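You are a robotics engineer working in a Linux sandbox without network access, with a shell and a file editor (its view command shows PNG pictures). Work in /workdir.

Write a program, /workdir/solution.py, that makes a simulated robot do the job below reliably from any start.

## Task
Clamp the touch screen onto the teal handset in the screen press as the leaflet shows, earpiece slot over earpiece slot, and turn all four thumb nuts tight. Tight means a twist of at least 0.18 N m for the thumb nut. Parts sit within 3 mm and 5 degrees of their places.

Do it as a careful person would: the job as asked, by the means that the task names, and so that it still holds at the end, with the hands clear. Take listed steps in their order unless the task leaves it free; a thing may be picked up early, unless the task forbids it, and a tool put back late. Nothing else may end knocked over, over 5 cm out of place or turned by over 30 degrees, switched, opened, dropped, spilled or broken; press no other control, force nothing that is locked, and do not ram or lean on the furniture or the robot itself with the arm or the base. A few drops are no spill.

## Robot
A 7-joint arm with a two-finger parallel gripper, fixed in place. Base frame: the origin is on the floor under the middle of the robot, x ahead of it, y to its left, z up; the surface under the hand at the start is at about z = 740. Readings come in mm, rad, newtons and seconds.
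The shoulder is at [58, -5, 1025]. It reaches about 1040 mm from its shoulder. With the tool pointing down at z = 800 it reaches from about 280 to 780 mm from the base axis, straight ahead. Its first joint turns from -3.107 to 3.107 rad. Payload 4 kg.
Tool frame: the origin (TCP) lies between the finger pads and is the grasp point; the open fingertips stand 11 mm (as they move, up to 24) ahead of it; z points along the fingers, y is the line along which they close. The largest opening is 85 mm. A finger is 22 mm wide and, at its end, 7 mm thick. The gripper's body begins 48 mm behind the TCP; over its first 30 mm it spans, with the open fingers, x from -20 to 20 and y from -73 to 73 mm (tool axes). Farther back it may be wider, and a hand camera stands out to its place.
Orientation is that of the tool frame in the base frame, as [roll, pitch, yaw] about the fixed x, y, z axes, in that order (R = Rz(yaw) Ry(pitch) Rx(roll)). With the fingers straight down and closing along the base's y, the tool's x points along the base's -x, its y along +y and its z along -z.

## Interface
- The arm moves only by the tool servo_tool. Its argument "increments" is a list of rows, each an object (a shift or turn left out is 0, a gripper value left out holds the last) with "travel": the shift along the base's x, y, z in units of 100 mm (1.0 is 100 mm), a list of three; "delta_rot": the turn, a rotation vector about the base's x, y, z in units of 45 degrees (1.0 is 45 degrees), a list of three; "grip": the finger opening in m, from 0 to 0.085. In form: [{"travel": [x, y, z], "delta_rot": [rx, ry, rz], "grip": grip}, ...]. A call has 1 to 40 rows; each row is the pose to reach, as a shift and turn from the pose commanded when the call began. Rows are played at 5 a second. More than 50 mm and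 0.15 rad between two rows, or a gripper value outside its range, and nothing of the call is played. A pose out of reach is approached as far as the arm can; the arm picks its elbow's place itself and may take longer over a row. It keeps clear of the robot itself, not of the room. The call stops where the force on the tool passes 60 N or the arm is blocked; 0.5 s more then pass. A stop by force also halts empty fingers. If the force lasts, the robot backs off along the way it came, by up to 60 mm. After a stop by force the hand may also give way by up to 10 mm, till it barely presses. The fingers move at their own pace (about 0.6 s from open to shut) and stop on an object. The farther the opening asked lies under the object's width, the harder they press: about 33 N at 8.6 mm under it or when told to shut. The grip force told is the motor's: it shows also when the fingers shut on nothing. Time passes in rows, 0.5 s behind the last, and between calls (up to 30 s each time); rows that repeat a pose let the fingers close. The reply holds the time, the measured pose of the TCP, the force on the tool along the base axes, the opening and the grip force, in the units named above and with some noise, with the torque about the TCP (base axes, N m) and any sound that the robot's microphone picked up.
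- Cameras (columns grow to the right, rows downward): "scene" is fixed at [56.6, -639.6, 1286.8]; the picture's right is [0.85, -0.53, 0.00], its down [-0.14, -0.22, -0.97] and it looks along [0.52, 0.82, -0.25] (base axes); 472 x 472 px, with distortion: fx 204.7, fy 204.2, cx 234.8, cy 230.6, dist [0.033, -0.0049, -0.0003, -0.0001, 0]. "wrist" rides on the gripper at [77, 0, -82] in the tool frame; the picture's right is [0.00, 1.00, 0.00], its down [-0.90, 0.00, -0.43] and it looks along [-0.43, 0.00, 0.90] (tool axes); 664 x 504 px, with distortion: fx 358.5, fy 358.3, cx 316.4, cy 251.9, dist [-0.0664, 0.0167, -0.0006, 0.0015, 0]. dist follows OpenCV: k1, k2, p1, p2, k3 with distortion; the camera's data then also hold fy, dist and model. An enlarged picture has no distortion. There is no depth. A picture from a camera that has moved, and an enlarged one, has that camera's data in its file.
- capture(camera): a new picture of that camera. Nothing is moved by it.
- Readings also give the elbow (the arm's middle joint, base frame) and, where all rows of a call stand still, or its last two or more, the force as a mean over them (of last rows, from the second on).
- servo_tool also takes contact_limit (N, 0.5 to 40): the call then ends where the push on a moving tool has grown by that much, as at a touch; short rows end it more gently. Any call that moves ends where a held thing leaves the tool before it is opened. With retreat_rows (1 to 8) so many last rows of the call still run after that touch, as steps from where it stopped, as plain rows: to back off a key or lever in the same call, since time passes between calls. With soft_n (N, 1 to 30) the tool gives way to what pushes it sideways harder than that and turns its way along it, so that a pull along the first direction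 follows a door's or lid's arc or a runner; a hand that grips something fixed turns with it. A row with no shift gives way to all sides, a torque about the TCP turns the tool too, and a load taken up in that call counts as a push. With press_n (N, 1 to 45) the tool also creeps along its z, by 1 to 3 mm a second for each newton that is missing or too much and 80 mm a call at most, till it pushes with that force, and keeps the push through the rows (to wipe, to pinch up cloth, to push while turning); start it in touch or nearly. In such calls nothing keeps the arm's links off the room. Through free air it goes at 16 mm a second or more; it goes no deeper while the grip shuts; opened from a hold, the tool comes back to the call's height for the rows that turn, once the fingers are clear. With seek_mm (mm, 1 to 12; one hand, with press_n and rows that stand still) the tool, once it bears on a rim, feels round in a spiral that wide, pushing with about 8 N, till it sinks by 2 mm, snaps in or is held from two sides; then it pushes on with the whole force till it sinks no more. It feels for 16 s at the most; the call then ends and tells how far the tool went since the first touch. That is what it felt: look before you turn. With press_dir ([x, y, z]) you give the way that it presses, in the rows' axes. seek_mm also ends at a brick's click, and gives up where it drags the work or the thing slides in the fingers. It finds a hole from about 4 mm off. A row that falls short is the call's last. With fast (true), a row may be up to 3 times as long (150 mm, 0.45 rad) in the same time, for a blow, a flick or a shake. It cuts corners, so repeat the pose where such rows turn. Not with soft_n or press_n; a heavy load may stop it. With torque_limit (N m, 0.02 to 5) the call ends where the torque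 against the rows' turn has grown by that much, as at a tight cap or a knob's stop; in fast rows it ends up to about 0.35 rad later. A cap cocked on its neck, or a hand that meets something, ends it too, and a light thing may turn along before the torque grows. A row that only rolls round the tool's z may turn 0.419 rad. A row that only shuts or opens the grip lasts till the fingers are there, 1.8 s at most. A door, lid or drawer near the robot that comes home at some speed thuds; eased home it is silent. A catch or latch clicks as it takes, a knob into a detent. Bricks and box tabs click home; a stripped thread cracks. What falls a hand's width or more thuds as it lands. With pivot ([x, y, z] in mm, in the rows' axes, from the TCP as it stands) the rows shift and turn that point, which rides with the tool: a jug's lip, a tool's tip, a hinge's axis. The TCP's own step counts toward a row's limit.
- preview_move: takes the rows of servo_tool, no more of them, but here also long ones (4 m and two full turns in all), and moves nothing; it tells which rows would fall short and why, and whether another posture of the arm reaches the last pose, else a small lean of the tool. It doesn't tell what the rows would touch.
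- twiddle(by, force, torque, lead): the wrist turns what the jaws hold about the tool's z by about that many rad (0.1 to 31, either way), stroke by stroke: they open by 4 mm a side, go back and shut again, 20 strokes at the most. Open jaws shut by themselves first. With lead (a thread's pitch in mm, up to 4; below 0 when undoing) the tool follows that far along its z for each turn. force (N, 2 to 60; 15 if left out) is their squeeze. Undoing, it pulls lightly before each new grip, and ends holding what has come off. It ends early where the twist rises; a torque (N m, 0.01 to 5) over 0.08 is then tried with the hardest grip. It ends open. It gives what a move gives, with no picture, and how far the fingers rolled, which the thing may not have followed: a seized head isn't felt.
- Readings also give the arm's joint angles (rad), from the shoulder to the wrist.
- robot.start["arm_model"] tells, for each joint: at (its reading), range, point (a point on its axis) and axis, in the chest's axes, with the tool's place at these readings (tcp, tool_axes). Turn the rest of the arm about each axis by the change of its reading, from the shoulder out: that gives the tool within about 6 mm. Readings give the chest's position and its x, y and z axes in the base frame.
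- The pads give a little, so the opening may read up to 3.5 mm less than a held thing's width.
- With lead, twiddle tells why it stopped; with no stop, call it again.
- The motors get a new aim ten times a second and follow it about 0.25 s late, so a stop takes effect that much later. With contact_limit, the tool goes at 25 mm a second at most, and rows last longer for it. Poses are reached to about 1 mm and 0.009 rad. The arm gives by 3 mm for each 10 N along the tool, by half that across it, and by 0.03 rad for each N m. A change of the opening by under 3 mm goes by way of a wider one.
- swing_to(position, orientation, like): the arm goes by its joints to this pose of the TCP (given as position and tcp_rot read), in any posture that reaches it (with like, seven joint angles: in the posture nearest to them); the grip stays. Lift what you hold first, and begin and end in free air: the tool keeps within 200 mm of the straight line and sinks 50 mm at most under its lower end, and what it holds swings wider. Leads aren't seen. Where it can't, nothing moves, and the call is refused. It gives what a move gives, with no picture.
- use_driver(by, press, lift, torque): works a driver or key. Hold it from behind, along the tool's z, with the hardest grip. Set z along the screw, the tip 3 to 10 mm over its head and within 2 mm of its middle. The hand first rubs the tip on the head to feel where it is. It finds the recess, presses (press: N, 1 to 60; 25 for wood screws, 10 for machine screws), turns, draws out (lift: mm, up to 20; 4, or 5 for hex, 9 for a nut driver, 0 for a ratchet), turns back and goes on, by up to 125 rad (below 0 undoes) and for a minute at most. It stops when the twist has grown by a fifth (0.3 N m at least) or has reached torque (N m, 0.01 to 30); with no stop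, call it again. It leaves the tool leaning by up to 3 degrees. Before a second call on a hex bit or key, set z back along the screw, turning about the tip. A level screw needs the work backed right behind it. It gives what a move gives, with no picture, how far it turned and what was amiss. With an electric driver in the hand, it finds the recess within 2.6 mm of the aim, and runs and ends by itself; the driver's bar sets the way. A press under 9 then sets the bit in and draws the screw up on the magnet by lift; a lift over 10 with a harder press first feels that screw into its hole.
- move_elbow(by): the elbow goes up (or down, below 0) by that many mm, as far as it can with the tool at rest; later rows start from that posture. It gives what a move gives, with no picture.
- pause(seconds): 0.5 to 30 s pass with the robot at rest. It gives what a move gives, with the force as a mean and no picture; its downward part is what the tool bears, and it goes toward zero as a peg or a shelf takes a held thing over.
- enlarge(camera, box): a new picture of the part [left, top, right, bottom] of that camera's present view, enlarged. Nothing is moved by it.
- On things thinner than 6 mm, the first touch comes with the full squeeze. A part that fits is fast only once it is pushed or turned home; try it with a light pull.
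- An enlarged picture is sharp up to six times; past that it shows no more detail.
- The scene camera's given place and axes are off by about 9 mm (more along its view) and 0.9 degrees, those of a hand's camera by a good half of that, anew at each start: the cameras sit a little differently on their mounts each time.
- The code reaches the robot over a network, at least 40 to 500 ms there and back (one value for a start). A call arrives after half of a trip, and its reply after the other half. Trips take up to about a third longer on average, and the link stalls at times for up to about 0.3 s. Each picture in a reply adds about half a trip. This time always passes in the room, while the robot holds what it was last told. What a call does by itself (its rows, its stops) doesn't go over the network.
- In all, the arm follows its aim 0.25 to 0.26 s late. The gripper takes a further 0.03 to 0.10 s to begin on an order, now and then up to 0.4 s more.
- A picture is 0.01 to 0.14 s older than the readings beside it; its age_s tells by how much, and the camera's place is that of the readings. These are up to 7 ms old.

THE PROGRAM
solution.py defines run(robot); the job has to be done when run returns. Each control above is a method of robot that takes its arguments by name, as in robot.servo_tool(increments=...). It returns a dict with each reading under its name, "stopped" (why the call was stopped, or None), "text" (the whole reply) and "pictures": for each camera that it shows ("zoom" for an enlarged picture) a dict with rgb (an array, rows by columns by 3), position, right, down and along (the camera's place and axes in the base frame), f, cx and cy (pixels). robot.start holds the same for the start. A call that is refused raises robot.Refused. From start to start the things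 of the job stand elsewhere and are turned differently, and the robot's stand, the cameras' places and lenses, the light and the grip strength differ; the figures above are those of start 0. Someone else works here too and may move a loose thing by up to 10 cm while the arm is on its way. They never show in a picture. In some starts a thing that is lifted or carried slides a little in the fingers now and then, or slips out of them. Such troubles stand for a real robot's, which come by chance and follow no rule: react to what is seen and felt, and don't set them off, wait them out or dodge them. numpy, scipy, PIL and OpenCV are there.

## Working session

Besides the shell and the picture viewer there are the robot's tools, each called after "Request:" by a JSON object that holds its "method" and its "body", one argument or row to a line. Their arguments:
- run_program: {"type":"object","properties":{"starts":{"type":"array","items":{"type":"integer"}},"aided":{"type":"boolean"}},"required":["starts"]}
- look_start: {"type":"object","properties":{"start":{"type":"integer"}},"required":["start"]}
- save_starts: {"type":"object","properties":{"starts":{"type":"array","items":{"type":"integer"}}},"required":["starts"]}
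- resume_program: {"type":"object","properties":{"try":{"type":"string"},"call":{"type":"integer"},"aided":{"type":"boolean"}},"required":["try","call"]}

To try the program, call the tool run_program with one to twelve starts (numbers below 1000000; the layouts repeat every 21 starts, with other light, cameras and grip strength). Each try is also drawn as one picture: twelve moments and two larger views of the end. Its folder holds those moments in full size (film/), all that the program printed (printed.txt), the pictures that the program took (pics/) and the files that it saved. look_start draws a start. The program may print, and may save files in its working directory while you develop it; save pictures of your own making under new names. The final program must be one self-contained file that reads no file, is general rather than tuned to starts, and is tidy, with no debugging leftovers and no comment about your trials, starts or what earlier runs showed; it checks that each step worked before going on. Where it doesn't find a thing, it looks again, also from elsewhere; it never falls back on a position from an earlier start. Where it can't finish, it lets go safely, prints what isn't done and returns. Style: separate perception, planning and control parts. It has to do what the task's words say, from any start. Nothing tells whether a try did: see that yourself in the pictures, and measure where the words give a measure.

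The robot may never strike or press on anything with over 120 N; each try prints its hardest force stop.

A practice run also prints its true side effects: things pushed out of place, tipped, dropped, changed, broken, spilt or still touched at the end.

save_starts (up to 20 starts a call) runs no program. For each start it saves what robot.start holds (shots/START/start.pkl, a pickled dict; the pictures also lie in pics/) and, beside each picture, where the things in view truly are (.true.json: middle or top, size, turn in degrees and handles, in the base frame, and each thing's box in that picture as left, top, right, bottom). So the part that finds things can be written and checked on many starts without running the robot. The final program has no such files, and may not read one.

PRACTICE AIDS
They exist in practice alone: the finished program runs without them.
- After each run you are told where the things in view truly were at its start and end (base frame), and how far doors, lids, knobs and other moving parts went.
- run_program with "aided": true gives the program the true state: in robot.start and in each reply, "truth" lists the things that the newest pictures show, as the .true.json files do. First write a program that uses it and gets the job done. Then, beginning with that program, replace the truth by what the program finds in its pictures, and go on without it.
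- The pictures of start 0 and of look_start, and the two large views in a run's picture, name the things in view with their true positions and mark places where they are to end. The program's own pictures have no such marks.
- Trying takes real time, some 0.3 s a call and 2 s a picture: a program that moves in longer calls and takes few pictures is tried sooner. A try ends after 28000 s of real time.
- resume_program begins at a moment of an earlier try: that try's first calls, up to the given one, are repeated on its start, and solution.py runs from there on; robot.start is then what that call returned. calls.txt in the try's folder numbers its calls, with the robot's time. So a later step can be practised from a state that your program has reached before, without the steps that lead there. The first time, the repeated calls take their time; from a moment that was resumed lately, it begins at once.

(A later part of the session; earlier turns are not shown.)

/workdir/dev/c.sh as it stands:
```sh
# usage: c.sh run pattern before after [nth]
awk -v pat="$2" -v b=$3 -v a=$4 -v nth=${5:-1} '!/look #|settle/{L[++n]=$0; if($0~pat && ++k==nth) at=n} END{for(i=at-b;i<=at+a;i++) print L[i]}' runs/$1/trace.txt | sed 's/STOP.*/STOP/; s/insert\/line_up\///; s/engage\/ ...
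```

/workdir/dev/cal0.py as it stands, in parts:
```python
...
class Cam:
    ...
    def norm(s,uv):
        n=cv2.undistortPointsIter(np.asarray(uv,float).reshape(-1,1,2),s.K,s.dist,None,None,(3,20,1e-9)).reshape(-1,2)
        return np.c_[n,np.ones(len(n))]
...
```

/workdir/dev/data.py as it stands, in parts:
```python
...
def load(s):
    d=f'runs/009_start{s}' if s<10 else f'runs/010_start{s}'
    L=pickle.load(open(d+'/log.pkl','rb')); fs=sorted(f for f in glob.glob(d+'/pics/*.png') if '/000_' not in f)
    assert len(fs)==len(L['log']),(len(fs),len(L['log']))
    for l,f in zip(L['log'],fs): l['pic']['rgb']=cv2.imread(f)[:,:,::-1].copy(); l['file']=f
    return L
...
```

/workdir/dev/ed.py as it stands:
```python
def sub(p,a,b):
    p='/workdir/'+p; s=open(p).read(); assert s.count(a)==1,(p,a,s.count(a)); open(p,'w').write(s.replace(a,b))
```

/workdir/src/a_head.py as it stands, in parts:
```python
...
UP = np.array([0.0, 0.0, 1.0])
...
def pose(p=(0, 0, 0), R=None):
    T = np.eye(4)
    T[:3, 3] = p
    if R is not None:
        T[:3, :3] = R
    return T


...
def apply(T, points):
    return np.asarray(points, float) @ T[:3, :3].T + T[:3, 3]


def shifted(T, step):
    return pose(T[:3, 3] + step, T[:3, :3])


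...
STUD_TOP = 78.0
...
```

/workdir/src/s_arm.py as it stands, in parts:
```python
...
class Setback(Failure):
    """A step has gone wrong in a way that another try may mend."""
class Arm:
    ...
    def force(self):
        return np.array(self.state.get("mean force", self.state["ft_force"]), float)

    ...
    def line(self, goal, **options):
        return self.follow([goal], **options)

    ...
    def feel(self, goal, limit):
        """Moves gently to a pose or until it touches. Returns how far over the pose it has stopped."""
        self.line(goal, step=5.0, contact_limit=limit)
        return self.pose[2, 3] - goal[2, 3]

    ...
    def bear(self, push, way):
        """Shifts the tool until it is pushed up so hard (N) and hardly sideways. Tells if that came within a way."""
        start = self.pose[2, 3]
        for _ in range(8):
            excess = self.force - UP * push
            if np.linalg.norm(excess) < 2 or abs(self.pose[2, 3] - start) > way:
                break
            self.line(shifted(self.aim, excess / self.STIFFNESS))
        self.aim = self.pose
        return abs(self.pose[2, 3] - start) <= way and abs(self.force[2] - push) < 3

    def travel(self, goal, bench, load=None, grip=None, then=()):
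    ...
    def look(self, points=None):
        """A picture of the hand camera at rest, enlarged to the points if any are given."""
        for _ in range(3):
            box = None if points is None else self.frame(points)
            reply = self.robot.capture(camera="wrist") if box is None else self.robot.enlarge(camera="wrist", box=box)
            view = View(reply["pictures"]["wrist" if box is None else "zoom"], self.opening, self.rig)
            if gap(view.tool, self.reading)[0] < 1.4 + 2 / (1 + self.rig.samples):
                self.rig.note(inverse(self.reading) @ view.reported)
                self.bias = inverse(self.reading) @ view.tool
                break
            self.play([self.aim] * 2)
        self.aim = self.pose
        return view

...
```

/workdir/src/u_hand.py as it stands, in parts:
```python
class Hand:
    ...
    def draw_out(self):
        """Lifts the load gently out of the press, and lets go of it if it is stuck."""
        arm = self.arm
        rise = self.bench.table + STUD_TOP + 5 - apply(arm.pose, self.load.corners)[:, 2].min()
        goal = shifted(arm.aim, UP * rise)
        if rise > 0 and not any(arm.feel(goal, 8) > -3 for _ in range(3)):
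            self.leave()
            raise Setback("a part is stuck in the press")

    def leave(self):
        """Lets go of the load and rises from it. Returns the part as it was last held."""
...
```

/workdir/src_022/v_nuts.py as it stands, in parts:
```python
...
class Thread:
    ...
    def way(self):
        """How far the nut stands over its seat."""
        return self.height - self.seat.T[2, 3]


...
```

```bash
cd /workdir && W=150 sh dev/c.sh 024_start58 "mould has left" 22 2; W=150 sh dev/c.sh 024_start58 "mould has left" 14 2 2
```

```text
 fit nut take_stock/recognise/fallen_sightings moved [ 2.46 0.84 0.21 3.1 -2.48 6.63] sup 0.22 n 924
 fit nut take_stock/recognise/fallen_sightings moved [ 1.16 -1.16 0.53 -5.13 -1.27 2.34] sup 0.22 n 864
 fit nut take_stock/recognise/fallen_sightings moved [ 2.26 1.22 -2.21 6.54 -7.02 -17.55] sup 0.16 n 906
 recognised [('nut', [515.0, 175.0, 751.0]), ('collar', [626.0, 245.0, 749.0]), ('collar', [392.0, 290.0, 745.0]), ('plate', [205.0, 679.0, 758.0]), (
 71 124.1 free_hand/rise/travel r1 [441.39 320.16 876.59] y40 F [ 0.12 0.02 -0.14] Mz -0.01 w 85.6 gf 0.1 
 72 125.7 inspect/views_from/travel r5 [436.27 421.6 918.31] y54 F [0.2 0. 0.6] Mz -0.01 w 85.6 gf 0.1 
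 74 127.4 inspect/views_from/travel r5 [342.75 493.25 922.12] y54 F [ 0.2 -0.5 0.4] Mz 0.01 w 85.6 gf 0.0 
 75 128.6 inspect/views_from/travel r3 [343.15 493.15 922.02] y54 F [-0.15 0.24 -0.13] Mz 0.03 w 85.6 gf 0.0 
 examine base at [403.72 475.02 739.28] yaw -71.1 tilt 0.0 moved [ 0.03 -0.24 0.37] sup 0.60 lik 0.85
=== state 76 the mould on its pins
 77 132.9 inspect/views_from/travel r10 [565.25 352.55 864.06] y30 F [-0.1 -0.3 0.1] Mz -0.01 w 85.6 gf 0.0 
 78 134.1 inspect/views_from/travel r3 [565.15 352.85 864.26] y30 F [-0.1 0.05 0.24] Mz 0.0 w 85.6 gf 0.1 
 80 135.6 inspect/views_from/travel r4 [622.58 252.07 862.22] y30 F [-0.4 -0.4 -0.8] Mz 0.01 w 85.6 gf 0.0 
 81 136.8 inspect/views_from/travel r3 [622.58 252.07 862.02] y30 F [-0.03 0.42 -0.02] Mz 0.02 w 85.6 gf 0.0 
 examine mould at [645.4 334.42 745.3 ] yaw 135.0 tilt 0.2 moved [-0.43 0.31 0.59] sup 0.59 lik 1.00
 grasp mould polar [ 29.74 674.19 768.78 -74.77 0. 0. ] open 57 cost 0.1 held [ 0.01 0. 23.49 -0.34 -0. -180. ]
 83 142.1 pick/travel r17 [648.58 337.72 822.06] y-45 F [0. 0.9 0.3] Mz 0.03 w 57.3 gf 0.1 
 84 143.2 pick/travel r3 [648.58 337.62 822.06] y-45 F [-0.06 -0.07 -0.02] Mz -0.02 w 57.3 gf 0.1 
 fit mould pick moved [-0.4 -0. -0.09 -0.08 -0.28 0.08] sup 0.57 n 476
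 86 146.5 pick/feel r12 [643.78 334.17 768.02] y-45 F [-0.4 -0.2 -0.3] Mz 0.02 w 57.3 gf 0.0 
 89 149.3 pick/close_on/grip r1 [645.38 334.27 769.32] y-45 F [-0.04 0.38 0. ] Mz -0.02 w 44.1 gf 28.8 
 90 150.8 line_up/carry/travel r25 [644.88 336.08 869.72] y-44 F [-0.7 1.1 0.5] Mz 0.01 w 31.3 gf 0.1 STOP
>>> Setback: the mould has left the fingers.
 91 151.6 free_hand/rise/travel r1 [645.88 335.78 868.92] y-44 F [ 0.01 -0.18 -0.24] Mz -0.01 w 31.3 gf 0.0 
 92 155.2 inspect/views_from/travel r15 [438.18 419.97 919.04] y54 F [ 0.1 -0.1 -0.7] Mz -0.01 w 84.9 gf 0.0 
 94 156.9 inspect/views_from/travel r5 [340.93 492.01 921.06] y54 F [ 0.6 -0.9 1.1] Mz 0.03 w 84.9 gf 0.0 
 examine base at [403.84 475.05 739.16] yaw -71.1 tilt 0.0 moved [ 0.12 0.03 -0.12] sup 0.59 lik 0.82
=== state 95 the mould on its pins
 96 160.9 inspect/views_from/travel r10 [565.19 356.79 868.3 ] y30 F [ 0.5 0. -0.2] Mz -0.02 w 84.9 gf 0.1 
 97 162.1 inspect/views_from/travel r3 [565.19 356.89 868.3 ] y30 F [ 0.18 0.02 -0.04] Mz 0.02 w 84.9 gf 0.0 
 99 163.8 inspect/views_from/travel r5 [623.88 253.91 861.47] y30 F [0.4 0.2 0.6] Mz -0.03 w 84.9 gf 0.0 
 100 165.0 inspect/views_from/travel r3 [623.78 254.31 861.67] y30 F [-0.14 -0.28 0.19] Mz 0.0 w 84.9 gf 0.0 
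 examine mould at [652.2 341.88 745.45] yaw 132.8 tilt 0.0 moved [7.2 5.66 5.45] sup 0.60 lik 1.00
 grasp mould polar [ 30. 683.8 768.94 -77.19 0. 0. ] open 57 cost 0.1 held [ 0. 0. 23.49 -0.04 -0. -180. ]
 102 170.7 pick/travel r17 [650.7 343.5 817.74] y-47 F [-0.2 0.3 -0.1] Mz 0.0 w 57.7 gf 0.0 
 fit mould pick moved [ 0.06 -0.31 0.07 0.11 0.16 0.02] sup 0.57 n 488
 104 173.7 pick/feel r11 [652.52 341.96 769.29] y-47 F [0.6 1.8 0.3] Mz 0.0 w 57.7 gf 0.1 
 105 174.7 pick/close_on/grip r1 [652.42 341.96 769.29] y-47 F [-0.05 0.15 0.18] Mz 0.04 w 44.2 gf 28.9 
 106 176.6 line_up/carry/travel r25 [629.01 361.07 871.99] y-32 F [-0.3 1.5 -0.4] Mz -0.02 w 30.6 gf 0.0 STOP
>>> Setback: the mould has left the fingers.
 107 177.4 free_hand/rise/travel r1 [630.11 359.27 871.19] y-32 F [-0.1 -0.26 -0.03] Mz 0.03 w 30.6 gf 0.0 
 108 180.8 inspect/views_from/travel r14 [439.97 417.22 919.11] y54 F [0.3 0.7 0.2] Mz 0.03 w 85.4 gf 0.0 
```

```bash
cd /workdir && grep -h -A0 "insert/line_up \|line_up/settle" runs/024_start47/trace.txt | awk '{print}' | sed 's/  */ /g' | cut -c1-130 | awk 'NR%3==0' | head -30; grep -h "draw_out" runs/02[234]*/trace.txt | sed 's/  */ /g' | cut -c1-150 | head -30
```

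```text
 85 145.9 insert/line_up/settle r1 [330.73 514.45 790.8 ] y150 F [-0.6 0.7 -0.2] Mz 0.02 w 43.8 gf 22.6 
 88 148.5 insert/line_up/settle r2 [329.93 514.05 791.1 ] y150 F [ 0.4 0.9 -1.3] Mz 0.0 w 43.8 gf 22.6 
 109 177.9 insert/line_up/settle r2 [330.47 513.04 807.61] y-30 F [-0.5 0.6 -1. ] Mz 0.03 w 58.0 gf 22.7 
 112 180.5 insert/line_up/settle r2 [331.27 512.74 807.31] y-30 F [ 0.4 -0.2 -0.3] Mz -0.01 w 58.0 gf 23.0 
 135 213.9 insert/line_up r3 [331.23 513.01 804.82] y-30 F [0.1 0.1 0. ] Mz 0.0 w 58.1 gf 13.5 
 138 216.4 insert/line_up/settle r1 [330.43 514.51 807.72] y-30 F [ 1.5 0.4 -0.1] Mz 0.02 w 58.1 gf 12.8 
--
--
 182 272.8 insert/line_up/settle r1 [330.2 515.01 808.52] y150 F [ 0. -0.2 -3.2] Mz 0.02 w 58.1 gf 22.8 
 185 275.4 insert/line_up/settle r1 [329.8 513.31 808.32] y150 F [ 0.4 0.4 -2.1] Mz -0.01 w 58.1 gf 23.0 
 207 306.9 insert/line_up/settle r2 [298.89 534.4 849.73] y60 F [-0.9 -0.6 -0.8] Mz 0.0 w 20.0 gf 22.9 
 210 309.4 insert/line_up/settle r2 [299.09 533.6 849.72] y60 F [-0.5 0.2 -0.6] Mz 0.0 w 20.0 gf 22.6 
 239 342.9 insert/line_up r2 [362.69 494.98 846.25] y60 F [ 0.3 0.6 -0.3] Mz 0.0 w 19.9 gf 22.6 
 242 345.4 insert/line_up/settle r1 [363.99 495.08 847.25] y60 F [ 0.3 1.2 -0.7] Mz -0.03 w 19.9 gf 22.6 
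--
 263 371.9 insert/line_up/settle r2 [271.63 488.32 845.22] y60 F [-0.3 0.3 -0.3] Mz -0.02 w 17.9 gf 22.5 
 283 395.6 insert/line_up r2 [388.45 537.76 846.2 ] y60 F [ 0.1 -0.2 0.1] Mz -0.02 w 17.5 gf 23.1 
 286 398.2 insert/line_up/settle r1 [388.25 539.55 848.5 ] y60 F [-0.3 0. 0.4] Mz -0.03 w 17.5 gf 22.7 
--
 338 473.4 insert/line_up/settle r1 [337.06 450. 847.24] y60 F [ 0. -0.3 0.2] Mz -0.01 w 16.7 gf 22.5 
 341 475.9 insert/line_up/settle r2 [337.76 449.5 846.04] y60 F [ 0.3 0.3 -1.1] Mz -0.03 w 16.7 gf 22.5 
 379 534.8 insert/line_up/settle r1 [324.42 576.33 847.5 ] y60 F [-0.8 0. -0.5] Mz 0.0 w 16.7 gf 22.7 
 400 562.3 engage/line_up/settle r1 [271.25 487.31 846.99] y-176 F [-0.8 -0.2 -1.1] Mz -0.04 w 28.0 gf 22.7 
 403 564.9 engage/line_up/settle r2 [271.16 488.01 846.09] y-176 F [ 0.1 0. -0.2] Mz 0.0 w 28.0 gf 22.9 
 434 608.4 engage/line_up/settle r2 [390.06 538.88 847.68] y176 F [ 0. -0.7 -0.3] Mz 0.01 w 28.0 gf 22.6 
 437 611.0 engage/line_up/settle r1 [389.46 539.28 846.47] y176 F [0.2 0. 0.3] Mz 0.01 w 28.0 gf 23.0 
 503 705.6 engage/line_up/settle r2 [324.57 577.03 848.09] y-177 F [-0.1 0. -0.9] Mz -0.01 w 25.7 gf 22.7 
 169 259.7 insert/draw_out/feel r10 [426.64 502.32 843.77] y36 F [ 0.5 -0.4 -1.2] Mz -0.01 w 58.2 gf 23.0 
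 310 470.9 pick/draw_out/feel r8 [456.94 523.24 850.44] y126 F [ 0.2 0.8 -0.3] Mz -0.01 w 20.1 gf 23.0 
 217 322.8 pick/draw_out/feel r8 [457.96 522.58 851.4 ] y126 F [ 0.6 -0.3 -1.6] Mz -0.04 w 20.0 gf 34.0 
 382 535.6 insert/draw_out/feel r3 [486.72 481.27 848.57] y51 F [ 0.2 0.1 -0.1] Mz -0.01 w 16.6 gf 34.4 
 566 818.1 engage/draw_out/feel r3 [462.95 364.8 846.03] y-75 F [ -3.4 1.4 -14.9] Mz -0.04 w 27.4 gf 36.1 
 245 378.5 insert/draw_out/feel r9 [492.43 481.56 845.39] y46 F [-0.2 1.4 -2.1] Mz 0.02 w 58.1 gf 20.9 
 590 826.9 engage/draw_out/feel r3 [395.84 388.45 846.2 ] y-68 F [ 1.6 2.1 -14.2] Mz -0.03 w 26.1 gf 25.7 
 591 827.7 engage/draw_out/feel r1 [395.84 388.45 846.3 ] y-68 F [ 1.92 2.42 -14.75] Mz -0.03 w 26.1 gf 26.0 
 592 828.5 engage/draw_out/feel r1 [395.84 388.45 846.3 ] y-68 F [ 1.85 2.32 -14.58] Mz -0.04 w 26.1 gf 26.1 
 593 830.4 draw_out/leave/grip r1 [393.74 387.85 843.7 ] y-68 F [-0.98 -0.46 -1.5 ] Mz 0.03 w 36.1 gf 0.1 
 547 755.3 engage/draw_out/feel r2 [367.69 425.08 847.5 ] y-64 F [ 0. -0.8 -0.5] Mz 0.01 w 25.5 gf 29.5 
 571 806.6 engage/draw_out/feel r3 [364.98 419.55 845.75] y-62 F [ 0.4 1.9 -15. ] Mz -0.02 w 25.9 gf 28.8 
```

```bash
cd /workdir && W=190 sh dev/c.sh 024_start58 "^ 547" 32 3
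```

```text
 513 704.0 free_hand/rise/travel r3 [534.61 332.25 868.3 ] y50 F [0.12 0.03 0.05] Mz 0.0 w 36.2 gf 0.2 
 514 705.8 inspect/views_from/travel r6 [439.61 420.66 921.8 ] y54 F [0.3 0.9 0.2] Mz 0.01 w 85.2 gf 0.1 
 516 707.5 inspect/views_from/travel r5 [345.02 492.2 919.91] y54 F [-0.3 0.2 0.1] Mz -0.01 w 85.2 gf 0.1 
 517 708.7 inspect/views_from/travel r3 [345.02 492.2 920.01] y54 F [ 0.03 -0.17 0.03] Mz -0.04 w 85.2 gf 0.1 
 examine base at [403.84 476.27 739.22] yaw -70.6 tilt 0.4 moved [-0.25 0.58 -0. ] sup 0.61 lik 0.83
=== state 518 nut 4
 519 712.5 inspect/views_from/travel r8 [467.71 365.54 860.89] y35 F [ 0.1 -0.4 0.3] Mz -0.01 w 85.2 gf 0.0 
 520 713.7 inspect/views_from/travel r3 [467.51 365.84 861.19] y35 F [ 0.2 -0.16 -0.05] Mz 0.0 w 85.2 gf 0.1 
 522 715.4 inspect/views_from/travel r5 [543.55 260.4 865.59] y35 F [ 0.4 0. -0.7] Mz -0.02 w 85.2 gf 0.0 
 523 716.6 inspect/views_from/travel r3 [543.75 260.5 865.39] y35 F [-0.15 -0.01 -0.05] Mz 0.02 w 85.2 gf 0.1 
 examine nut at [533.96 330.53 744.95] yaw 27.3 tilt 0.0 moved [0.37 0.09 1.92] sup 0.78 lik 1.00
 grasp nut polar [ 34.89 577.83 770.73 7.37 0. 0. ] open 40 cost 0.3 held [-0. 0. 25.78 -0. -0. -0. ]
 525 721.4 pick/travel r9 [532.95 331.19 822.61] y43 F [0.6 0.1 0.5] Mz -0.03 w 41.0 gf 0.1 
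 fit nut pick moved [ 0.11 -0.02 0.08 -0. 0.03 0.11] sup 0.78 n 157
 527 724.6 pick/feel r12 [535. 328.8 768.87] y42 F [0. 0.7 0.3] Mz -0.02 w 40.3 gf 0.1 
 530 727.6 pick/close_on/grip r1 [533.4 330.9 770.17] y42 F [ 0.23 -0.04 -0.07] Mz 0.04 w 26.1 gf 28.8 
 531 733.0 line_up/carry/travel r24 [367.06 424.78 870.97] y-174 F [ 0.3 -0.1 -0.9] Mz -0.02 w 26.1 gf 28.7 
 532 735.6 carry/travel/raise_elbow move_elbow r0 [366.86 424.78 871.27] y-173 F [-0.2 0.3 -0.1] Mz 0.03 w 26.1 gf 28.9 
 fit nut measure_load moved [ 0.07 -0.18 -0.27 -0.09 -0.09 -6.78] sup 0.70 n 113
 fit nut measure_load moved [ 0.1 -0.27 -0.19 -0.52 -0.08 -6.64] sup 0.70 n 113
 fit nut measure_load moved [-0.92 -0.59 -0.08 -3.43 8.02 -6.7 ] sup 0.70 n 113
 fit nut measure_load moved [ 1.1 0.06 -0.19 2.37 -8.13 -6.34] sup 0.70 n 113
 fit base track_press moved [ 0.49 0.46 0. 0. 0.01 -0.29] sup 0.49 n 250
 535 737.4 engage/line_up r2 [368.4 423.2 847.1] y-173 F [-0.7 1.2 -1.1] Mz 0.0 w 26.1 gf 28.8 
 lined up: off [-1.2 -0.25 10.15] goal z 836.1 drop 0.0
 541 742.7 engage/lower/feel r3 [367.7 423.1 842.51] y-173 F [ 0.5 -0.9 0.6] Mz 0.01 w 25.5 gf 29.3 STOP
 542 743.7 engage/bear r2 [366.8 423.9 842.31] y-173 F [-1.8 -0.7 2.4] Mz 0.0 w 25.5 gf 29.2 
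 543 744.7 engage/bear r2 [366.7 423.9 842.31] y-173 F [0.3 0.3 4.2] Mz 0.02 w 25.5 gf 28.6 
 544 752.3 engage/twist r35 [368.79 424.88 842.4 ] y-64 F [0.9 0.4 5.1] Mz 0.01 w 25.5 gf 29.2 
 twist 4.38 of 4.37 True
 545 753.3 engage/bear r2 [367.39 424.68 843.2 ] y-64 F [-1.3 -0.5 0.3] Mz -0.02 w 25.5 gf 29.1 
 546 754.3 engage/bear r2 [367.89 425.28 846.6 ] y-64 F [-0.2 0.3 -0.9] Mz 0.01 w 25.5 gf 28.6 
 547 755.3 engage/draw_out/feel r2 [367.69 425.08 847.5 ] y-64 F [ 0. -0.8 -0.5] Mz 0.01 w 25.5 gf 29.5 
 548 763.1 line_up/carry/travel r36 [367.47 421. 871.91] y-167 F [ 0.3 -0.7 -0.6] Mz 0.0 w 25.5 gf 29.2 
 549 763.9 line_up/carry/travel r1 [367.27 421.1 871.71] y-167 F [-0.29 -0.1 -0.24] Mz -0.01 w 25.5 gf 29.0 
 fit nut measure_load moved [-0. -0.07 0.96 -0.05 -0.08 0.32] sup 0.70 n 111
```

```bash
cd /workdir && cat src/t_scout.py src/e_know.py
```

```text
class Scout:
    """Carries the camera about to find and measure things, and keeps what is known of the bench up to date."""

    AREA = (-250, -450), (980, 980)

    def __init__(self, arm, bench):
        self.arm, self.bench = arm, bench
        self.base_in_doubt = False

    def views_from(self, poses, points=None):
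        views = []
        for T in poses:
            self.arm.travel(T, self.bench, grip=85)
            views.append(self.arm.look(points))
        return views

    def survey(self, wanted):
        """Calibrates the camera on the whole table, and finds the table's height, the leaflet and the parts."""
        bench, rig = self.bench, self.arm.rig
        rounds = [self.views_from(poses) for poses in survey_poses(rig.mount, bench.table)]
        views = sum(rounds, [])
        points = calibrate(views, rig, bench.table)
        if len(points) < 300:
            raise Setback("the pictures show too little of the table")
        bench.table = table_height(points, bench.table)
        bench.leaflet = find_leaflet(rounds[1], bench.table)
        self.take_stock(wanted, views)
        if len(bench.loose) < 4:
            raise Setback("hardly any part is in sight")
        bench.floor_plan = Solid.prism(np.vstack([part.corners[:, :2] for part in bench.loose]), 0, 2000)

    def take_stock(self, wanted, views):
        self.bench.mosaic = Mosaic(views, *self.AREA, self.bench.table + 15)
        self.bench.loose = []
        self.bench.loose = self.bench.recognise(wanted, [self.bench.mosaic], views)

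    def search_about(self, shape, point):
        """What looks like a part of this shape round a point, on the table and on top of the press."""
        bench = self.bench
        poses = viewpoints(point, self.arm.rig.mount, bench.table + 190, [(50, -80), (50, 80), (-60, 80), (-60, -80)])
        views = self.views_from(poses)
        on_press = bench.base is not None and np.linalg.norm(bench.base.middle[:2] - point[:2]) < 300
        mosaics = [Mosaic(views, point[:2] - 230, point[:2] + 230, bench.table + height)
                   for height in ((15, 30, 45, 60, 75) if on_press else (15,))]
        return bench.recognise({shape: 4}, mosaics, views)

    def search_all(self, shape, wanted, shift):
        """Takes stock anew, from places a shift further round the shoulder. Returns what looks like this shape."""
        bench = self.bench
        over, out, near, _ = survey_poses(self.arm.rig.mount, bench.table)
        views = self.views_from([turned_about(T, SHOULDER, UP * shift) for T in over + out + near])
        self.take_stock({**wanted, shape: wanted[shape] + 3}, views)
        found = [part for part in bench.loose if part.shape is shape]
        bench.loose = [part for part in bench.loose if part.shape is not shape]
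        return found

    def suspects(self, shape, wanted):
        """Where a loose part of this shape may be: where one was seen, then round there, then anywhere."""
        bench = self.bench
        for part in [part for part in bench.loose if part.shape is shape]:
            bench.loose.remove(part)
            yield part
            print(f"The {shape.name} is not where it was expected; looking for it.")
            yield from self.search_about(shape, part.middle)
        for shift in (9, -9, 4, -14, 14):
            yield from self.search_all(shape, wanted, shift * DEG)
            if bench.base is not None:
                yield from self.search_about(shape, bench.base.middle)

    def inspect(self, part):
        """A sighting of a part from two near places."""
        height = max(self.bench.table + (180 if part.shape is BASE else 125), part.middle[2] + 85)
        poses = viewpoints(part.middle, self.arm.rig.mount, height, [(0, -60), (0, 60)])
        poses.sort(key=lambda T: gap(T, self.arm.aim)[0])
        return examine(part, self.views_from(poses, part.corners), self.bench.around(part))

    def locate(self, shape, wanted):
        """A loose part of this shape, measured from near."""
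        for part in self.suspects(shape, wanted):
            sighting = self.inspect(part)
            known = [other for other in self.bench.parts if other.shape is shape]
            if sighting.sure and not any(coincide(sighting.part, other) for other in known):
                self.bench.loose.insert(0, sighting.part)
                return sighting.part
        raise Failure(f"the {shape.name} can't be found")

    def locate_base(self, wanted):
        bench = self.bench
        if bench.base is not None:
            bench.loose.insert(0, bench.base)
            bench.base = None
        bench.base, self.base_in_doubt = self.locate(BASE, {**wanted, BASE: 1}), False
        bench.loose.remove(bench.base)

    def track_press(self, load=None):
        """Measures the base and the mould anew from where the camera is. Returns the picture."""
        bench = self.bench
        view = self.arm.look(bench.base.corners)
        extra = [] if load is None else [Part(load.shape, view.tool @ load.T)]
        slide = (4, 4, 0.05, 0.0005, 0.0005, 0.05)
        for reach in (2.0, 7.0):
            base = fit(BASE, bench.base.T, [view], reach, slide, bench.press[1:] + extra)
            if base.support > (0.42 if reach < 3 else 0.32):
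                break
        else:
            raise Setback("the press is not where it was")
        bench.base.T = base.T
        if 0 < len(bench.built) < 5:
            _, mould, *layers = bench.press
            found = fit(MOULD, mould.T, [view], 1.2, (0.5, 0.5, 0.05, 0.0005, 0.0005, 0.006), [bench.base] + layers + extra)
            if found.support > 0.42:
                bench.built[0].T = inverse(base.T) @ found.T
        return view

    def sight_on_stud(self, T):
        """A sighting, from where the camera is, of a nut on its stud at about this pose."""
        view = self.arm.look(apply(T, NUT.corners))
        others = [part for part in self.bench.press if part.shape is not NUT or gap(part.T, T)[0] > 20]
        return surest(sight(NUT, T @ flat_pose(0, 0, z, yaw), [view], others, 2.0, slack=(0.3, 0.3, 3, 0.01, 0.01, 0.3))
                      for z in (0, -2.5, 2.5) for yaw in (0, np.pi / 12))

    def sight_in_seat(self, shape, T):
        """A sighting, from where the camera is, of a part that was let go of in the press at this pose."""
        if shape is NUT:
            return self.sight_on_stud(T)
        view = self.arm.look(apply(T, shape.corners))
        return sight(shape, T, [view], self.bench.press, 2.0, slack=(3, 3, 3, 0.03, 0.03, 0.05))

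    def place_of(self, seat):
        """Where a seat is now. The layers go by the mould, which has some play on its pins."""
        bench = self.bench
        if seat.shape in (HANDSET, SCREEN, PAD, PLATE):
            mould = nearest_equal(MOULD, bench.built[0].T, pose())
            return bench.base.T @ flat_pose(*mould[:2, 3], 0, yaw_of(mould)) @ seat.T
        return bench.base.T @ seat.T


def share_of(tints, colours):
    return np.any([tint.holds(colours) for tint in tints], axis=0).mean()


def likeness(shape, T, views, others=()):
    """How well the views show a part's colours at a pose, from 0 to 1."""
    shares = []
    for spots, tints in shape.marks:
        spots = apply(T, spots)
        colours = np.vstack([view.colours(spots[view.sees(spots, others)]) for view in views])
        if len(colours) > 4:
            shares.append(share_of(tints, colours))
    return np.prod(shares) if shares else 0.0


def best_views(part, views, count):
    """The views that show a part whole, from near and from above."""
    def merit(view):
        sight = view.camera[:3, 3] - part.middle
        return view.sees(part.corners).mean() ** 3 * sight[2] ** 2 / np.linalg.norm(sight) ** 3

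    ranked = sorted(((merit(view), k) for k, view in enumerate(views)), reverse=True)
    return [views[k] for score, k in ranked[:count] if score > 0.15 * ranked[0][0]]


def either_way(shape, T):
    """The pose and, for a part whose ends differ, the same end for end."""
    return [T, spun(T, np.pi)] if shape.symmetry == 1 or shape is BASE else [T]


@dataclass
class Sighting:
    part: Part
    support: float
    likeness: float

    @property
    def merit(self):
        return self.support * min(1.0, 0.3 + self.likeness)

    @property
    def sure(self):
        return self.support > 0.38 and self.likeness > 0.3


def sight(shape, start, views, others, reach, **options):
    result = fit(shape, start, views, reach, others=others, **options)
    return Sighting(Part(shape, result.T), result.support, likeness(shape, result.T, views, others))


def surest(sightings):
    return max(sightings, key=lambda sighting: sighting.merit)


def examine(part, views, others):
    """How a part lies, from close views of its place: flat, unless a tipped pose explains them better."""
    shape, top = part.shape, UP * part.shape.size[2]
    T = part.T @ OVERTURNED if shape is NUT and part.T[2, 2] < 0 else part.T
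    level = turned_about(T, apply(T, top), swing(T[:3, 2], UP))
    rigid = (10, 10, 10, 0.002, 0.002 if shape.round else 0.1, 0.5)
    flat = surest(sight(shape, start, views, others, 3.5, slack=rigid) for start in either_way(shape, level))
    T = flat.part.T
    flat = surest([flat] + [sight(shape, shifted(T, UP * z), views, others, 1.5, slack=rigid) for z in (-2.5, 2.5)])
    if shape.round:
        tips = at_height(np.vstack([circle(18 * DEG, sides=4), circle(33 * DEG, sides=8)]), 0)
    else:
        tips = np.outer([20 * DEG, -20 * DEG], T[:3, 0]) if shape is BAR else []
    tipped = surest(sight(shape, start, views, others, 2.5) for start in (part.T, flat.part.T))
    upward = unit(np.mean([view.camera[:3, 3] for view in views], axis=0) - T[:3, 3])
    for rise in (0, 6, -4, 11):
        if rise == 0 or max(flat.merit, tipped.merit) < (0.6 if shape.round else 0.5):
            starts = [shifted(turned_about(T, apply(T, top), tip), rise * upward) for tip in tips]
            tipped = surest([tipped] + [sight(shape, start, views, others, 2.5) for start in starts])
    tipped = surest([tipped, sight(shape, tipped.part.T, views, others, 1.5)])
    slight = tipped.part.T[:3, 2] @ flat.part.T[:3, 2] > np.cos(3.2 * DEG)
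    best = tipped if tipped.merit > flat.merit + (0.08 if slight else 0.025) else flat
    if shape is NUT:
        best = surest([best] + [sight(NUT, other.part.T @ OVERTURNED, views, others, 1.5) for other in (flat, tipped)])
    return best


def coincide(a, b):
    """Whether two sightings claim the same surface."""
    return any(np.mean(KDTree(p.skin).query(q.skin)[0] < 6) > 0.3 for p, q in ((a, b), (b, a)))


def candidate_sightings(shape, mosaic, views, bench):
    spots, tints = shape.marks[0]
    for T in mosaic.candidates(shape, 25 if shape.round else 6):
        if share_of(tints, mosaic.colour[mosaic.cells(apply(T, spots))]) > 0.3:
            part = Part(shape, T)
            near, beside = best_views(part, views, 5), bench.around(part)
            if near:
                yield surest(sight(shape, start, near, beside, 5, slack=(6, 6, 10, 0.2, 0.2, 0.2), finest=0.6)
                             for start in either_way(shape, T))


def fallen_sightings(shape, mosaic, views, bench):
    """Sightings of a round part on its rim, at patches of its colour that no known part explains."""
    yaws = np.arange(0, 360 if shape is NUT else 180, 30) * DEG
    for place in mosaic.blobs(shape, 8) if shape.round else []:
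        starts = [shape.on_rim(flat_pose(*place, mosaic.z - shape.radius - 2, yaw)) for yaw in yaws]
        part = Part(shape, starts[0])
        near, beside = best_views(part, views, 5), bench.around(part)
        if len(near) > 1 and not any(coincide(part, other) for other in beside):
            rough = [fit(shape, start, near[:3], 4, (8, 8, 8, 0.2, 0.2, 0.2), beside, finest=1.4) for start in starts]
            yield surest(sight(shape, result.T, near, beside, 1.6, finest=0.6)
                         for result in sorted(rough, key=lambda result: -result.support)[:3])


def neighbours(part, parts):
    return [other for other in parts if other is not part
            and np.linalg.norm(other.middle - part.middle) < other.shape.radius + part.shape.radius + 90]


@dataclass
class Bench:
    """What is known of the workplace."""
    table: float
    leaflet: Leaflet = None
    mosaic: Mosaic = None
    base: Part = None
    loose: list = field(default_factory=list)
    built: list = field(default_factory=list)  # parts in the press, with poses in the base's frame
    bumps: list = field(default_factory=list)  # points at which the fingertips met something unseen
    floor_plan: Solid = None  # the part of the table that is known to be there

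    @property
    def press(self):
        if self.base is None:
            return []
        return [self.base] + [Part(part.shape, self.base.T @ part.T) for part in self.built]

    @property
    def parts(self):
        return self.press + self.loose

    def around(self, part):
        """The things that may hide some of a part; a base carries what is built on it."""
        if part.shape is BASE:
            return neighbours(part, self.loose) + [Part(rider.shape, part.T @ rider.T) for rider in self.built]
        return neighbours(part, self.parts)

    def tops(self, but=None):
        """Points on the tops of all that is in the hand's way."""
        return np.vstack([np.zeros((0, 3)), *self.bumps] + [part.skin for part in self.parts if part is not but])

    def intrusion(self, points):
        return -np.inf if self.leaflet is None else self.leaflet.intrusion(points)

    def has_room(self, part):
        """Whether a part can be where it seems: about the work, not afloat, and not in the table, leaflet or press."""
        sunk = any(solid.distance(apply(inverse(other.T), part.corners)).min() < -3
                   for other in self.press for solid in other.shape.solids)
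        astray = self.floor_plan is not None and self.floor_plan.distance(part.middle) > 130
        on_press = self.base is not None and np.linalg.norm(part.middle[:2] - self.base.middle[:2]) < 150
        resting = -8 < part.bottom - self.table < (STUD_TOP + 15 if on_press else 30)
        return resting and not sunk and not astray and self.intrusion(part.middle) < -8

    def recognise(self, wanted, mosaics, views):
        """The parts that best explain the views: at most the wanted number of each shape, the surest first."""
        known, found = self.parts, []
        searches = itertools.product((candidate_sightings, fallen_sightings), wanted, mosaics)
        sightings = [sighting for search, shape, mosaic in searches for sighting in search(shape, mosaic, views, self)]
        for sighting in sorted(sightings, key=lambda s: -s.merit):
            part = sighting.part
            if (sighting.merit > (0.25 if part.shape.round else 0.34) and sighting.likeness > 0.3
                    and sum(other.shape is part.shape for other in found) < wanted[part.shape]
                    and self.has_room(part)
                    and not any(coincide(part, other) for other in neighbours(part, known + found))):
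                found.append(part)
        return found
```

```bash
cd /workdir/dev && cat > /tmp/e1.py <<'E'
from ed import sub
sub('src/s_arm.py','''        """Shifts the tool until it is pushed up so hard (N) and hardly sideways. Tells if that came within a way."""
        start = self.pose[2, 3]
        for _ in range(8):
            excess = self.force - UP * push
            if np.linalg.norm(excess) < 2 or abs(self.pose[2, 3] - start) > way:
                break
            self.line(shifted(self.aim, excess / self.STIFFNESS))
        self.aim = self.pose
        return abs(self.pose[2, 3] - start) <= way and abs(self.force[2] - push) < 3
''','''        """Shifts the tool until it is pushed up so hard (N) and hardly sideways. Tells if it kept within a way (mm)."""
        start = self.pose[2, 3]
        for _ in range(6):
            excess = self.force - UP * push
            if np.linalg.norm(excess) < 2.3 or abs(self.pose[2, 3] - start) > way:
                break
            self.line(shifted(self.aim, excess / self.STIFFNESS))
        self.aim = self.pose
        return abs(self.pose[2, 3] - start) <= way
''')
sub('src/u_hand.py','''        rise = self.bench.table + STUD_TOP + 5 - apply(arm.pose, self.load.corners)[:, 2].min()
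        goal = shifted(arm.aim, UP * rise)
        if rise > 0 and not any(arm.feel(goal, 8) > -3 for _ in range(3)):
            self.leave()
            raise Setback("a part is stuck in the press")
''','''        for _ in range(3):
            rise = self.bench.table + STUD_TOP + 5 - apply(arm.pose, self.load.corners)[:, 2].min()
            if rise <= 0 or (arm.feel(shifted(arm.aim, UP * rise), 7) > -3 and arm.force[2] > -6):
                return
            arm.bear(0, 12.0)
        self.leave()
        raise Setback("a part is stuck in the press")
''')
E
python3 /tmp/e1.py 2>&1 || PYTHONPATH=. python3 /tmp/e1.py; cd ..; cat dev/ed.py; cat src/a_head.py
```

```text
Traceback (most recent call last):
  File "/tmp/e1.py", line 1, in <module>
    from ed import sub
ModuleNotFoundError: No module named 'ed'
def sub(p,a,b):
    p='/workdir/'+p; s=open(p).read(); assert s.count(a)==1,(p,a,s.count(a)); open(p,'w').write(s.replace(a,b))
"""Assemble the screen press: mould, handset, screen, pad, plate, two bars, four collars, four nuts.

The file has five parts: geometry, perception, planning, control and the job itself.
Lengths are in mm, angles in rad. A pose is a 4 x 4 matrix, in the base frame unless said otherwise.
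"""
import functools
import itertools
from collections import Counter
from dataclasses import dataclass, field

import cv2
import numpy as np
from scipy import fft, ndimage
from scipy.optimize import least_squares
from scipy.spatial import ConvexHull, KDTree
from scipy.spatial.transform import Rotation

# ======================================================================================
# Geometry
# ======================================================================================

UP = np.array([0.0, 0.0, 1.0])
DEG = np.pi / 180


def unit(v):
    v = np.asarray(v, float)
    return v / (np.linalg.norm(v, axis=-1, keepdims=True) + 1e-12)


def turn(vector):
    return Rotation.from_rotvec(vector).as_matrix()


def turn_vector(R):
    return Rotation.from_matrix(R[:3, :3]).as_rotvec()


def wrap(angle):
    return (angle + np.pi) % (2 * np.pi) - np.pi


def pose(p=(0, 0, 0), R=None):
    T = np.eye(4)
    T[:3, 3] = p
    if R is not None:
        T[:3, :3] = R
    return T


def flat_pose(x, y, z, yaw=0.0):
    return pose((x, y, z), turn(UP * yaw))


def inverse(T):
    return pose(-T[:3, :3].T @ T[:3, 3], T[:3, :3].T)


def apply(T, points):
    return np.asarray(points, float) @ T[:3, :3].T + T[:3, 3]


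def shifted(T, step):
    return pose(T[:3, 3] + step, T[:3, :3])


def between(A, B, share):
    R = turn(share * turn_vector(B[:3, :3] @ A[:3, :3].T)) @ A[:3, :3]
    return pose(A[:3, 3] + share * (B[:3, 3] - A[:3, 3]), R)


def gap(A, B):
    """Distance and angle from one pose to another."""
    return np.linalg.norm(A[:3, 3] - B[:3, 3]), np.linalg.norm(turn_vector(A[:3, :3] @ B[:3, :3].T))


def swing(a, b):
    """The smallest turn, as a vector, that takes direction a to direction b."""
    axis = np.cross(a, b)
    return unit(axis) * np.arctan2(np.linalg.norm(axis), np.dot(a, b))


def turned_about(T, point, vector):
    R = turn(vector)
    return pose(point + R @ (T[:3, 3] - point), R @ T[:3, :3])


def spun(T, angle):
    """A pose turned about its own z."""
    return T @ flat_pose(0, 0, 0, angle)


def tilt_of(T):
    return np.arccos(np.clip(T[2, 2], -1, 1))


def yaw_of(T):
    return np.arctan2(T[1, 0], T[0, 0])


def box(x0, x1, y0, y1):
    (x0, x1), (y0, y1) = sorted((x0, x1)), sorted((y0, y1))
    return np.array([(x0, y0), (x1, y0), (x1, y1), (x0, y1)], float)


def circle(radius, x=0.0, y=0.0, sides=24):
    a = np.arange(sides) * 2 * np.pi / sides
    return np.c_[x + radius * np.cos(a), y + radius * np.sin(a)]


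def rounded(length, width, radius):
    corners = []
    for k, (sx, sy) in enumerate(((1, 1), (-1, 1), (-1, -1), (1, -1))):
        a = (k + np.linspace(0, 1, 6)) * np.pi / 2
        corners.append(np.c_[sx * (length / 2 - radius) + radius * np.cos(a),
                             sy * (width / 2 - radius) + radius * np.sin(a)])
    return np.vstack(corners)


def at_height(outline, z):
    return np.c_[outline, np.full(len(outline), float(z))]


def patch(outline, spacing):
    """A grid of points over the bounding box of an outline."""
    axes = [np.linspace(low, high, int((high - low) / spacing) + 2) for low, high in zip(outline.min(0), outline.max(0))]
    return np.array(list(itertools.product(*axes)))


def along_outline(outline, spacing):
    """Evenly spread points on a counter-clockwise outline, with the tangent at each."""
    sides = np.roll(outline, -1, axis=0) - outline
    ends = np.cumsum(np.linalg.norm(sides, axis=1))
    count = max(12, int(ends[-1] / spacing))
    s = (np.arange(count) + 0.5) * ends[-1] / count
    k = np.searchsorted(ends, s)
    tangents = unit(sides)[k]
    return outline[k] + sides[k] - tangents * (ends[k] - s)[:, None], tangents


class Solid:
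    """A convex body: the points p with normals @ p + offsets <= 0."""

    def __init__(self, corners):
        self.corners = np.asarray(corners, float)
        planes = np.unique(ConvexHull(self.corners).equations.round(5), axis=0)
        self.normals, self.offsets = planes[:, :3], planes[:, 3]

    @classmethod
    def prism(cls, outline, low, high):
        return cls(np.vstack([at_height(outline, low), at_height(outline, high)]))

    def distance(self, points):
        """A lower bound of the distance to each point; below 0 inside."""
        return (points @ self.normals.T + self.offsets).max(axis=-1)

    def hides(self, points, eye, grow=0.0):
        """Whether the sight line from each point to the eye passes through the body."""
        start = points @ self.normals.T + self.offsets - grow
        rate = (self.normals @ eye + self.offsets - grow) - start
        rate[np.abs(rate) < 1e-9] = 1e-9
        t = -start / rate
        enter = np.where(rate < 0, t, 0).max(axis=1)
        leave = np.where(rate >= 0, t, 1).min(axis=1)
        return np.maximum(enter, 0) < np.minimum(leave, 1)


@dataclass
class Tint:
    """A range of colours: hue in degrees, saturation up to 1, value up to 255."""
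    hue: tuple = (0, 360)
    saturation: tuple = (0, 1)
    value: tuple = (0, 255)

    def holds(self, colours):
        h, s, v = cv2.cvtColor(np.float32(colours).reshape(-1, 1, 3), cv2.COLOR_RGB2HSV).reshape(-1, 3).T
        return (((h - self.hue[0]) % 360 <= self.hue[1] - self.hue[0]) & (self.saturation[0] <= s)
                & (s <= self.saturation[1]) & (self.value[0] <= v) & (v <= self.value[1]))


class Shape:
    """A kind of part: its bodies, the edges and colours that a picture shows of it, and how it is gripped.

    The origin is the middle of its underside. The fingers close along its y, across grip_width,
    with their tips at grip_height over the underside. A thin part rolls out of a hard grip, so it gets less squeeze.
    """

    def __init__(self, name, size, spacing, symmetry, grip_height=1.5, grip_width=None):
        self.name, self.size, self.spacing, self.symmetry = name, np.array(size, float), spacing, symmetry
        self.grip_height, self.grip_width = grip_height, grip_width or size[1]
        self.squeeze = 13.0 if size[2] > 4 else 7.0
        self.round = symmetry > 2
        self.radius = size[0] / 2 if self.round else np.hypot(size[0], size[1]) / 2
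        self.solids, self.walls, self.marks = [], [], []
        self.points, self.tangents, self.weights = np.zeros((0, 3)), np.zeros((0, 3)), np.zeros(0)
        self.corners, self.skin = np.zeros((0, 3)), np.zeros((0, 3))

    def mark(self, spots, *tints):
        """Spots on the top that have one of these tints."""
        self.marks.append((at_height(spots, self.size[2]), tints))
        return self

    def edge(self, outline, z, weight=1.0, inset=0.0):
        points, tangents = along_outline(outline, self.spacing)
        points = points + inset * np.c_[-tangents[:, 1], tangents[:, 0]]
        self.points = np.vstack([self.points, at_height(points, z)])
        self.tangents = np.vstack([self.tangents, at_height(tangents, 0)])
        self.weights = np.r_[self.weights, np.full(len(points), weight)]
        return self

    def body(self, outline, low, high, bevel=0.0, top=1.0, foot=0.5, wall=1.0):
        """Adds an upright prism; top, foot and wall weigh its edges."""
        middle, extent = outline.mean(axis=0), np.ptp(outline, axis=0)
        core = middle + (outline - middle) * (1 - 2 * (bevel + 0.05) / extent)
        self.solids.append(Solid.prism(core, low + bevel + 0.05, high - bevel - 0.05))
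        self.corners = np.vstack([self.corners, at_height(outline, low), at_height(outline, high)])
        face = patch(outline, 6)
        face = face[self.solids[-1].distance(at_height(face, (low + high) / 2)) < 0]
        self.skin = np.vstack([self.skin, at_height(np.vstack([face, along_outline(outline, 3)[0]]), high)])
        if top:
            self.edge(outline, high - bevel, top, bevel)
        if foot:
            self.edge(outline, low + bevel, foot, bevel)
        if wall and high - low > 2 * self.spacing:
            self.walls.append((outline, np.arange(low + self.spacing, high - self.spacing / 2, self.spacing), wall))
        return self

    def on_rim(self, T):
        """The pose of a round part that stands on its rim at a level pose, with its top towards -x."""
        return T @ pose(UP * self.radius, turn([0, -np.pi / 2, 0])) @ pose(-UP * self.size[2] / 2)

    def edges(self, eye):
        """The edge points in sight from the eye (in the part's frame), their tangents and their weights."""
        points, tangents, weights = [self.points], [self.tangents], [self.weights]
        for outline, heights, weight in self.walls:
            side, sight = np.roll(outline, -1, axis=0) - outline, eye[:2] - outline
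            facing = side[:, 1] * sight[:, 0] - side[:, 0] * sight[:, 1] > 0
            for corner in outline[facing != np.roll(facing, 1)]:
                points.append(np.c_[np.tile(corner, (len(heights), 1)), heights])
                tangents.append(np.tile(UP, (len(heights), 1)))
                weights.append(np.full(len(heights), weight))
        points, tangents, weights = np.vstack(points), np.vstack(tangents), np.concatenate(weights)
        seen = ~np.any([solid.hides(points, eye) for solid in self.solids], axis=0)
        return points[seen], tangents[seen], weights[seen]


STUDS = [(38, 52), (-38, -52), (-38, 52), (38, -52)]
STUD_TOP = 78.0
THREAD_TOP = 76.3  # the underside of a nut that is set on a stud
LAYER = rounded(126, 58, 7)
FACE = patch(box(-45, 52, -20, 20), 7)
SLOT = box(-57.7, -53.7, -11.5, 11.5)
LENS = circle(3, -55.5, 17)
COPPER = patch(box(-46, -34.5, -18, 0.5), 3)

BLUE = Tint((195, 230), (0.5, 1))
YELLOW = Tint((30, 68), (0.35, 1), (60, 255))
ORANGE = Tint((10, 48), (0.28, 1), (60, 255))
RED = Tint((-15, 20), (0.4, 1))
GREY = Tint(saturation=(0, 0.25), value=(72, 255))
DARK = Tint(value=(0, 72))
STEEL = Tint(saturation=(0, 0.3), value=(0, 125))
WHITE = Tint(saturation=(0, 0.22), value=(115, 255))
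DARK_YELLOW = Tint((35, 65), (0.45, 1), (25, 60))
PALE_YELLOW = Tint((30, 85), (0.14, 1), (180, 255))
GLARE = Tint(value=(215, 255))


def base_shape():
    """The press base. Its label lies towards -y; the earpiece is to lie towards -x."""
    shape = Shape("base", (200, 140, 16), 3.0, 2).body(rounded(200, 140, 8), 0, 16, bevel=0.5)
    for x, y in STUDS:
        shape.body(circle(3, x, y), 16, STUD_TOP - 2, top=0, foot=0).edge(circle(2, x, y), STUD_TOP, 0.5)
    for x in (-78, 78):
        shape.body(circle(3, x, 0), 16, 21.5, top=0, foot=0.5)
    corner = patch(box(58, 92, 44, 64), 7)
    shape.mark(np.vstack([corner * signs for signs in itertools.product((-1, 1), repeat=2)]), BLUE)
    return shape.mark(patch(box(-22, 22, -63, -56.5), 3), Tint(saturation=(0, 0.45)))


def mould_shape():
    shape = Shape("mould", (174, 70, 8), 2.5, 2, grip_width=44).body(box(-50, 50, -22, 22), 0, 8)
    for sx in (-1, 1):
        shape.body(box(sx * 50, sx * 86.8, -34.8, 34.8), 0, 8).edge(circle(3.7, sx * 78, 0), 8, 2.0)
        for sy in (-1, 1):
            shape.body(box(sx * 50, sx * 68.2, sy * 29.7, sy * 34.8), 8, 28, top=0.4, foot=0, wall=0.5)
            shape.body(box(sx * 63.3, sx * 68.2, sy * 16.5, sy * 29.7), 8, 28, top=0.4, foot=0, wall=0.5)
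    return shape.mark(patch(box(-50, 50, -16, 16), 8), YELLOW)


def layer_shape(name, thickness, symmetry, grip_height, bevel=0.0):
    return Shape(name, (126, 58, thickness), 2.5, symmetry, grip_height).body(LAYER, 0, thickness, bevel)


BASE = base_shape()
MOULD = mould_shape()
HANDSET = (layer_shape("handset", 7, 1, 0.0, 0.25).edge(SLOT, 7).edge(LENS, 7)
           .edge(box(-25, 37, -19.5, 19.5), 7).edge(box(-49, -31.5, -21, 3.5), 7)
           .mark(FACE, GREY, DARK, ORANGE).mark(COPPER, ORANGE))
SCREEN = (layer_shape("screen", 3, 1, -3.7, 0.3).edge(SLOT, 3, 2.0).edge(LENS, 3)
          .mark(FACE, DARK).mark(COPPER, DARK, GREY).mark(patch(box(-56.2, -55.2, -9, 9), 2), GREY))
PAD = layer_shape("pad", 6, 2, -1.5).mark(FACE, RED)
PLATE = layer_shape("plate", 10, 2, 1.5).mark(FACE, GREY).mark(COPPER, GREY).mark(-COPPER, GREY)
BAR = (Shape("bar", (128, 20, 12), 2.0, 2, 2.0).body(box(-64, 64, -10, 10), 0, 12, 0.25)
       .edge(circle(3.9, -52, 0), 12, 3.0).edge(circle(3.9, 52, 0), 12, 3.0).mark(patch(box(-44, 44, -6, 6), 5), STEEL))
COLLAR = (Shape("collar", (18, 18, 9), 0.8, 360).body(circle(9, sides=36), 0, 9)
          .edge(circle(3.55), 9, 1.5).edge(circle(3.55), 0, 1.5).mark(circle(6.4), WHITE))
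NUT = (Shape("nut", (28, 28, 13), 1.0, 12, 2.0, 27.2).body(circle(14, sides=12), 4.2, 12.7)
       .body(circle(7), 0, 4.2, top=0, foot=1.0).edge(circle(3.25), 13, 2.0).edge(circle(3.25), 0, 2.0)
       .mark(circle(9), YELLOW, DARK_YELLOW, PALE_YELLOW, GLARE))
OVERTURNED = pose(UP * 16.9, turn([np.pi, 0, 0]))  # a nut with its head in the same place and its hub on the other side


@dataclass(eq=False)
class Part:
    shape: Shape
    T: np.ndarray

    @property
    def middle(self):
        return apply(self.T, UP * self.shape.size[2] / 2)

    @property
    def corners(self):
        return apply(self.T, self.shape.corners)

    @property
    def bottom(self):
        return self.corners[:, 2].min()

    @property
    def skin(self):
        return apply(self.T, self.shape.skin)


def fingertip(opening):
    """How far the fingertips stand ahead of the TCP at an opening."""
    return 24.3 - 57.15 * (1 - np.sqrt(1 - ((opening / 2 - 5.9) / 57.15) ** 2))


@functools.lru_cache(maxsize=None)
def finger_solids(opening):
    """The pads and their linkages, in the tool frame."""
    tip, y = fingertip(opening), opening / 2
    solids = []
    for s in (-1, 1):
        solids.append(Solid.prism(box(-11, 11, s * y, s * (y + 7.5)), tip - 38, tip))
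        solids.append(Solid(np.vstack([at_height(box(-8, 8, s * (y + 6), s * (y + 10)), tip - 14),
                                       at_height(box(-14, 14, s * (y + 2), s * (y + 22)), tip - 38)])))
        solids.append(Solid(np.vstack([at_height(box(-20, 20, s * (y + 1), s * (y + 31)), tip - 38),
                                       at_height(box(-20, 20, s * (y + 1), s * (y + 33)), tip - 58),
                                       at_height(box(-20, 20, 0, s * 68), -85)])))
    return solids


PALM = [Solid.prism(box(-20, 20, -73, 73), -90, -48), Solid.prism(circle(48, sides=8), -300, -76),
        Solid.prism(box(20, 100, -45, 45), -125, -68)]


def hand_solids(opening):
    return finger_solids(round(opening, 1)) + PALM


def hand_corners(opening):
    return np.vstack([solid.corners for solid in hand_solids(opening)])
```

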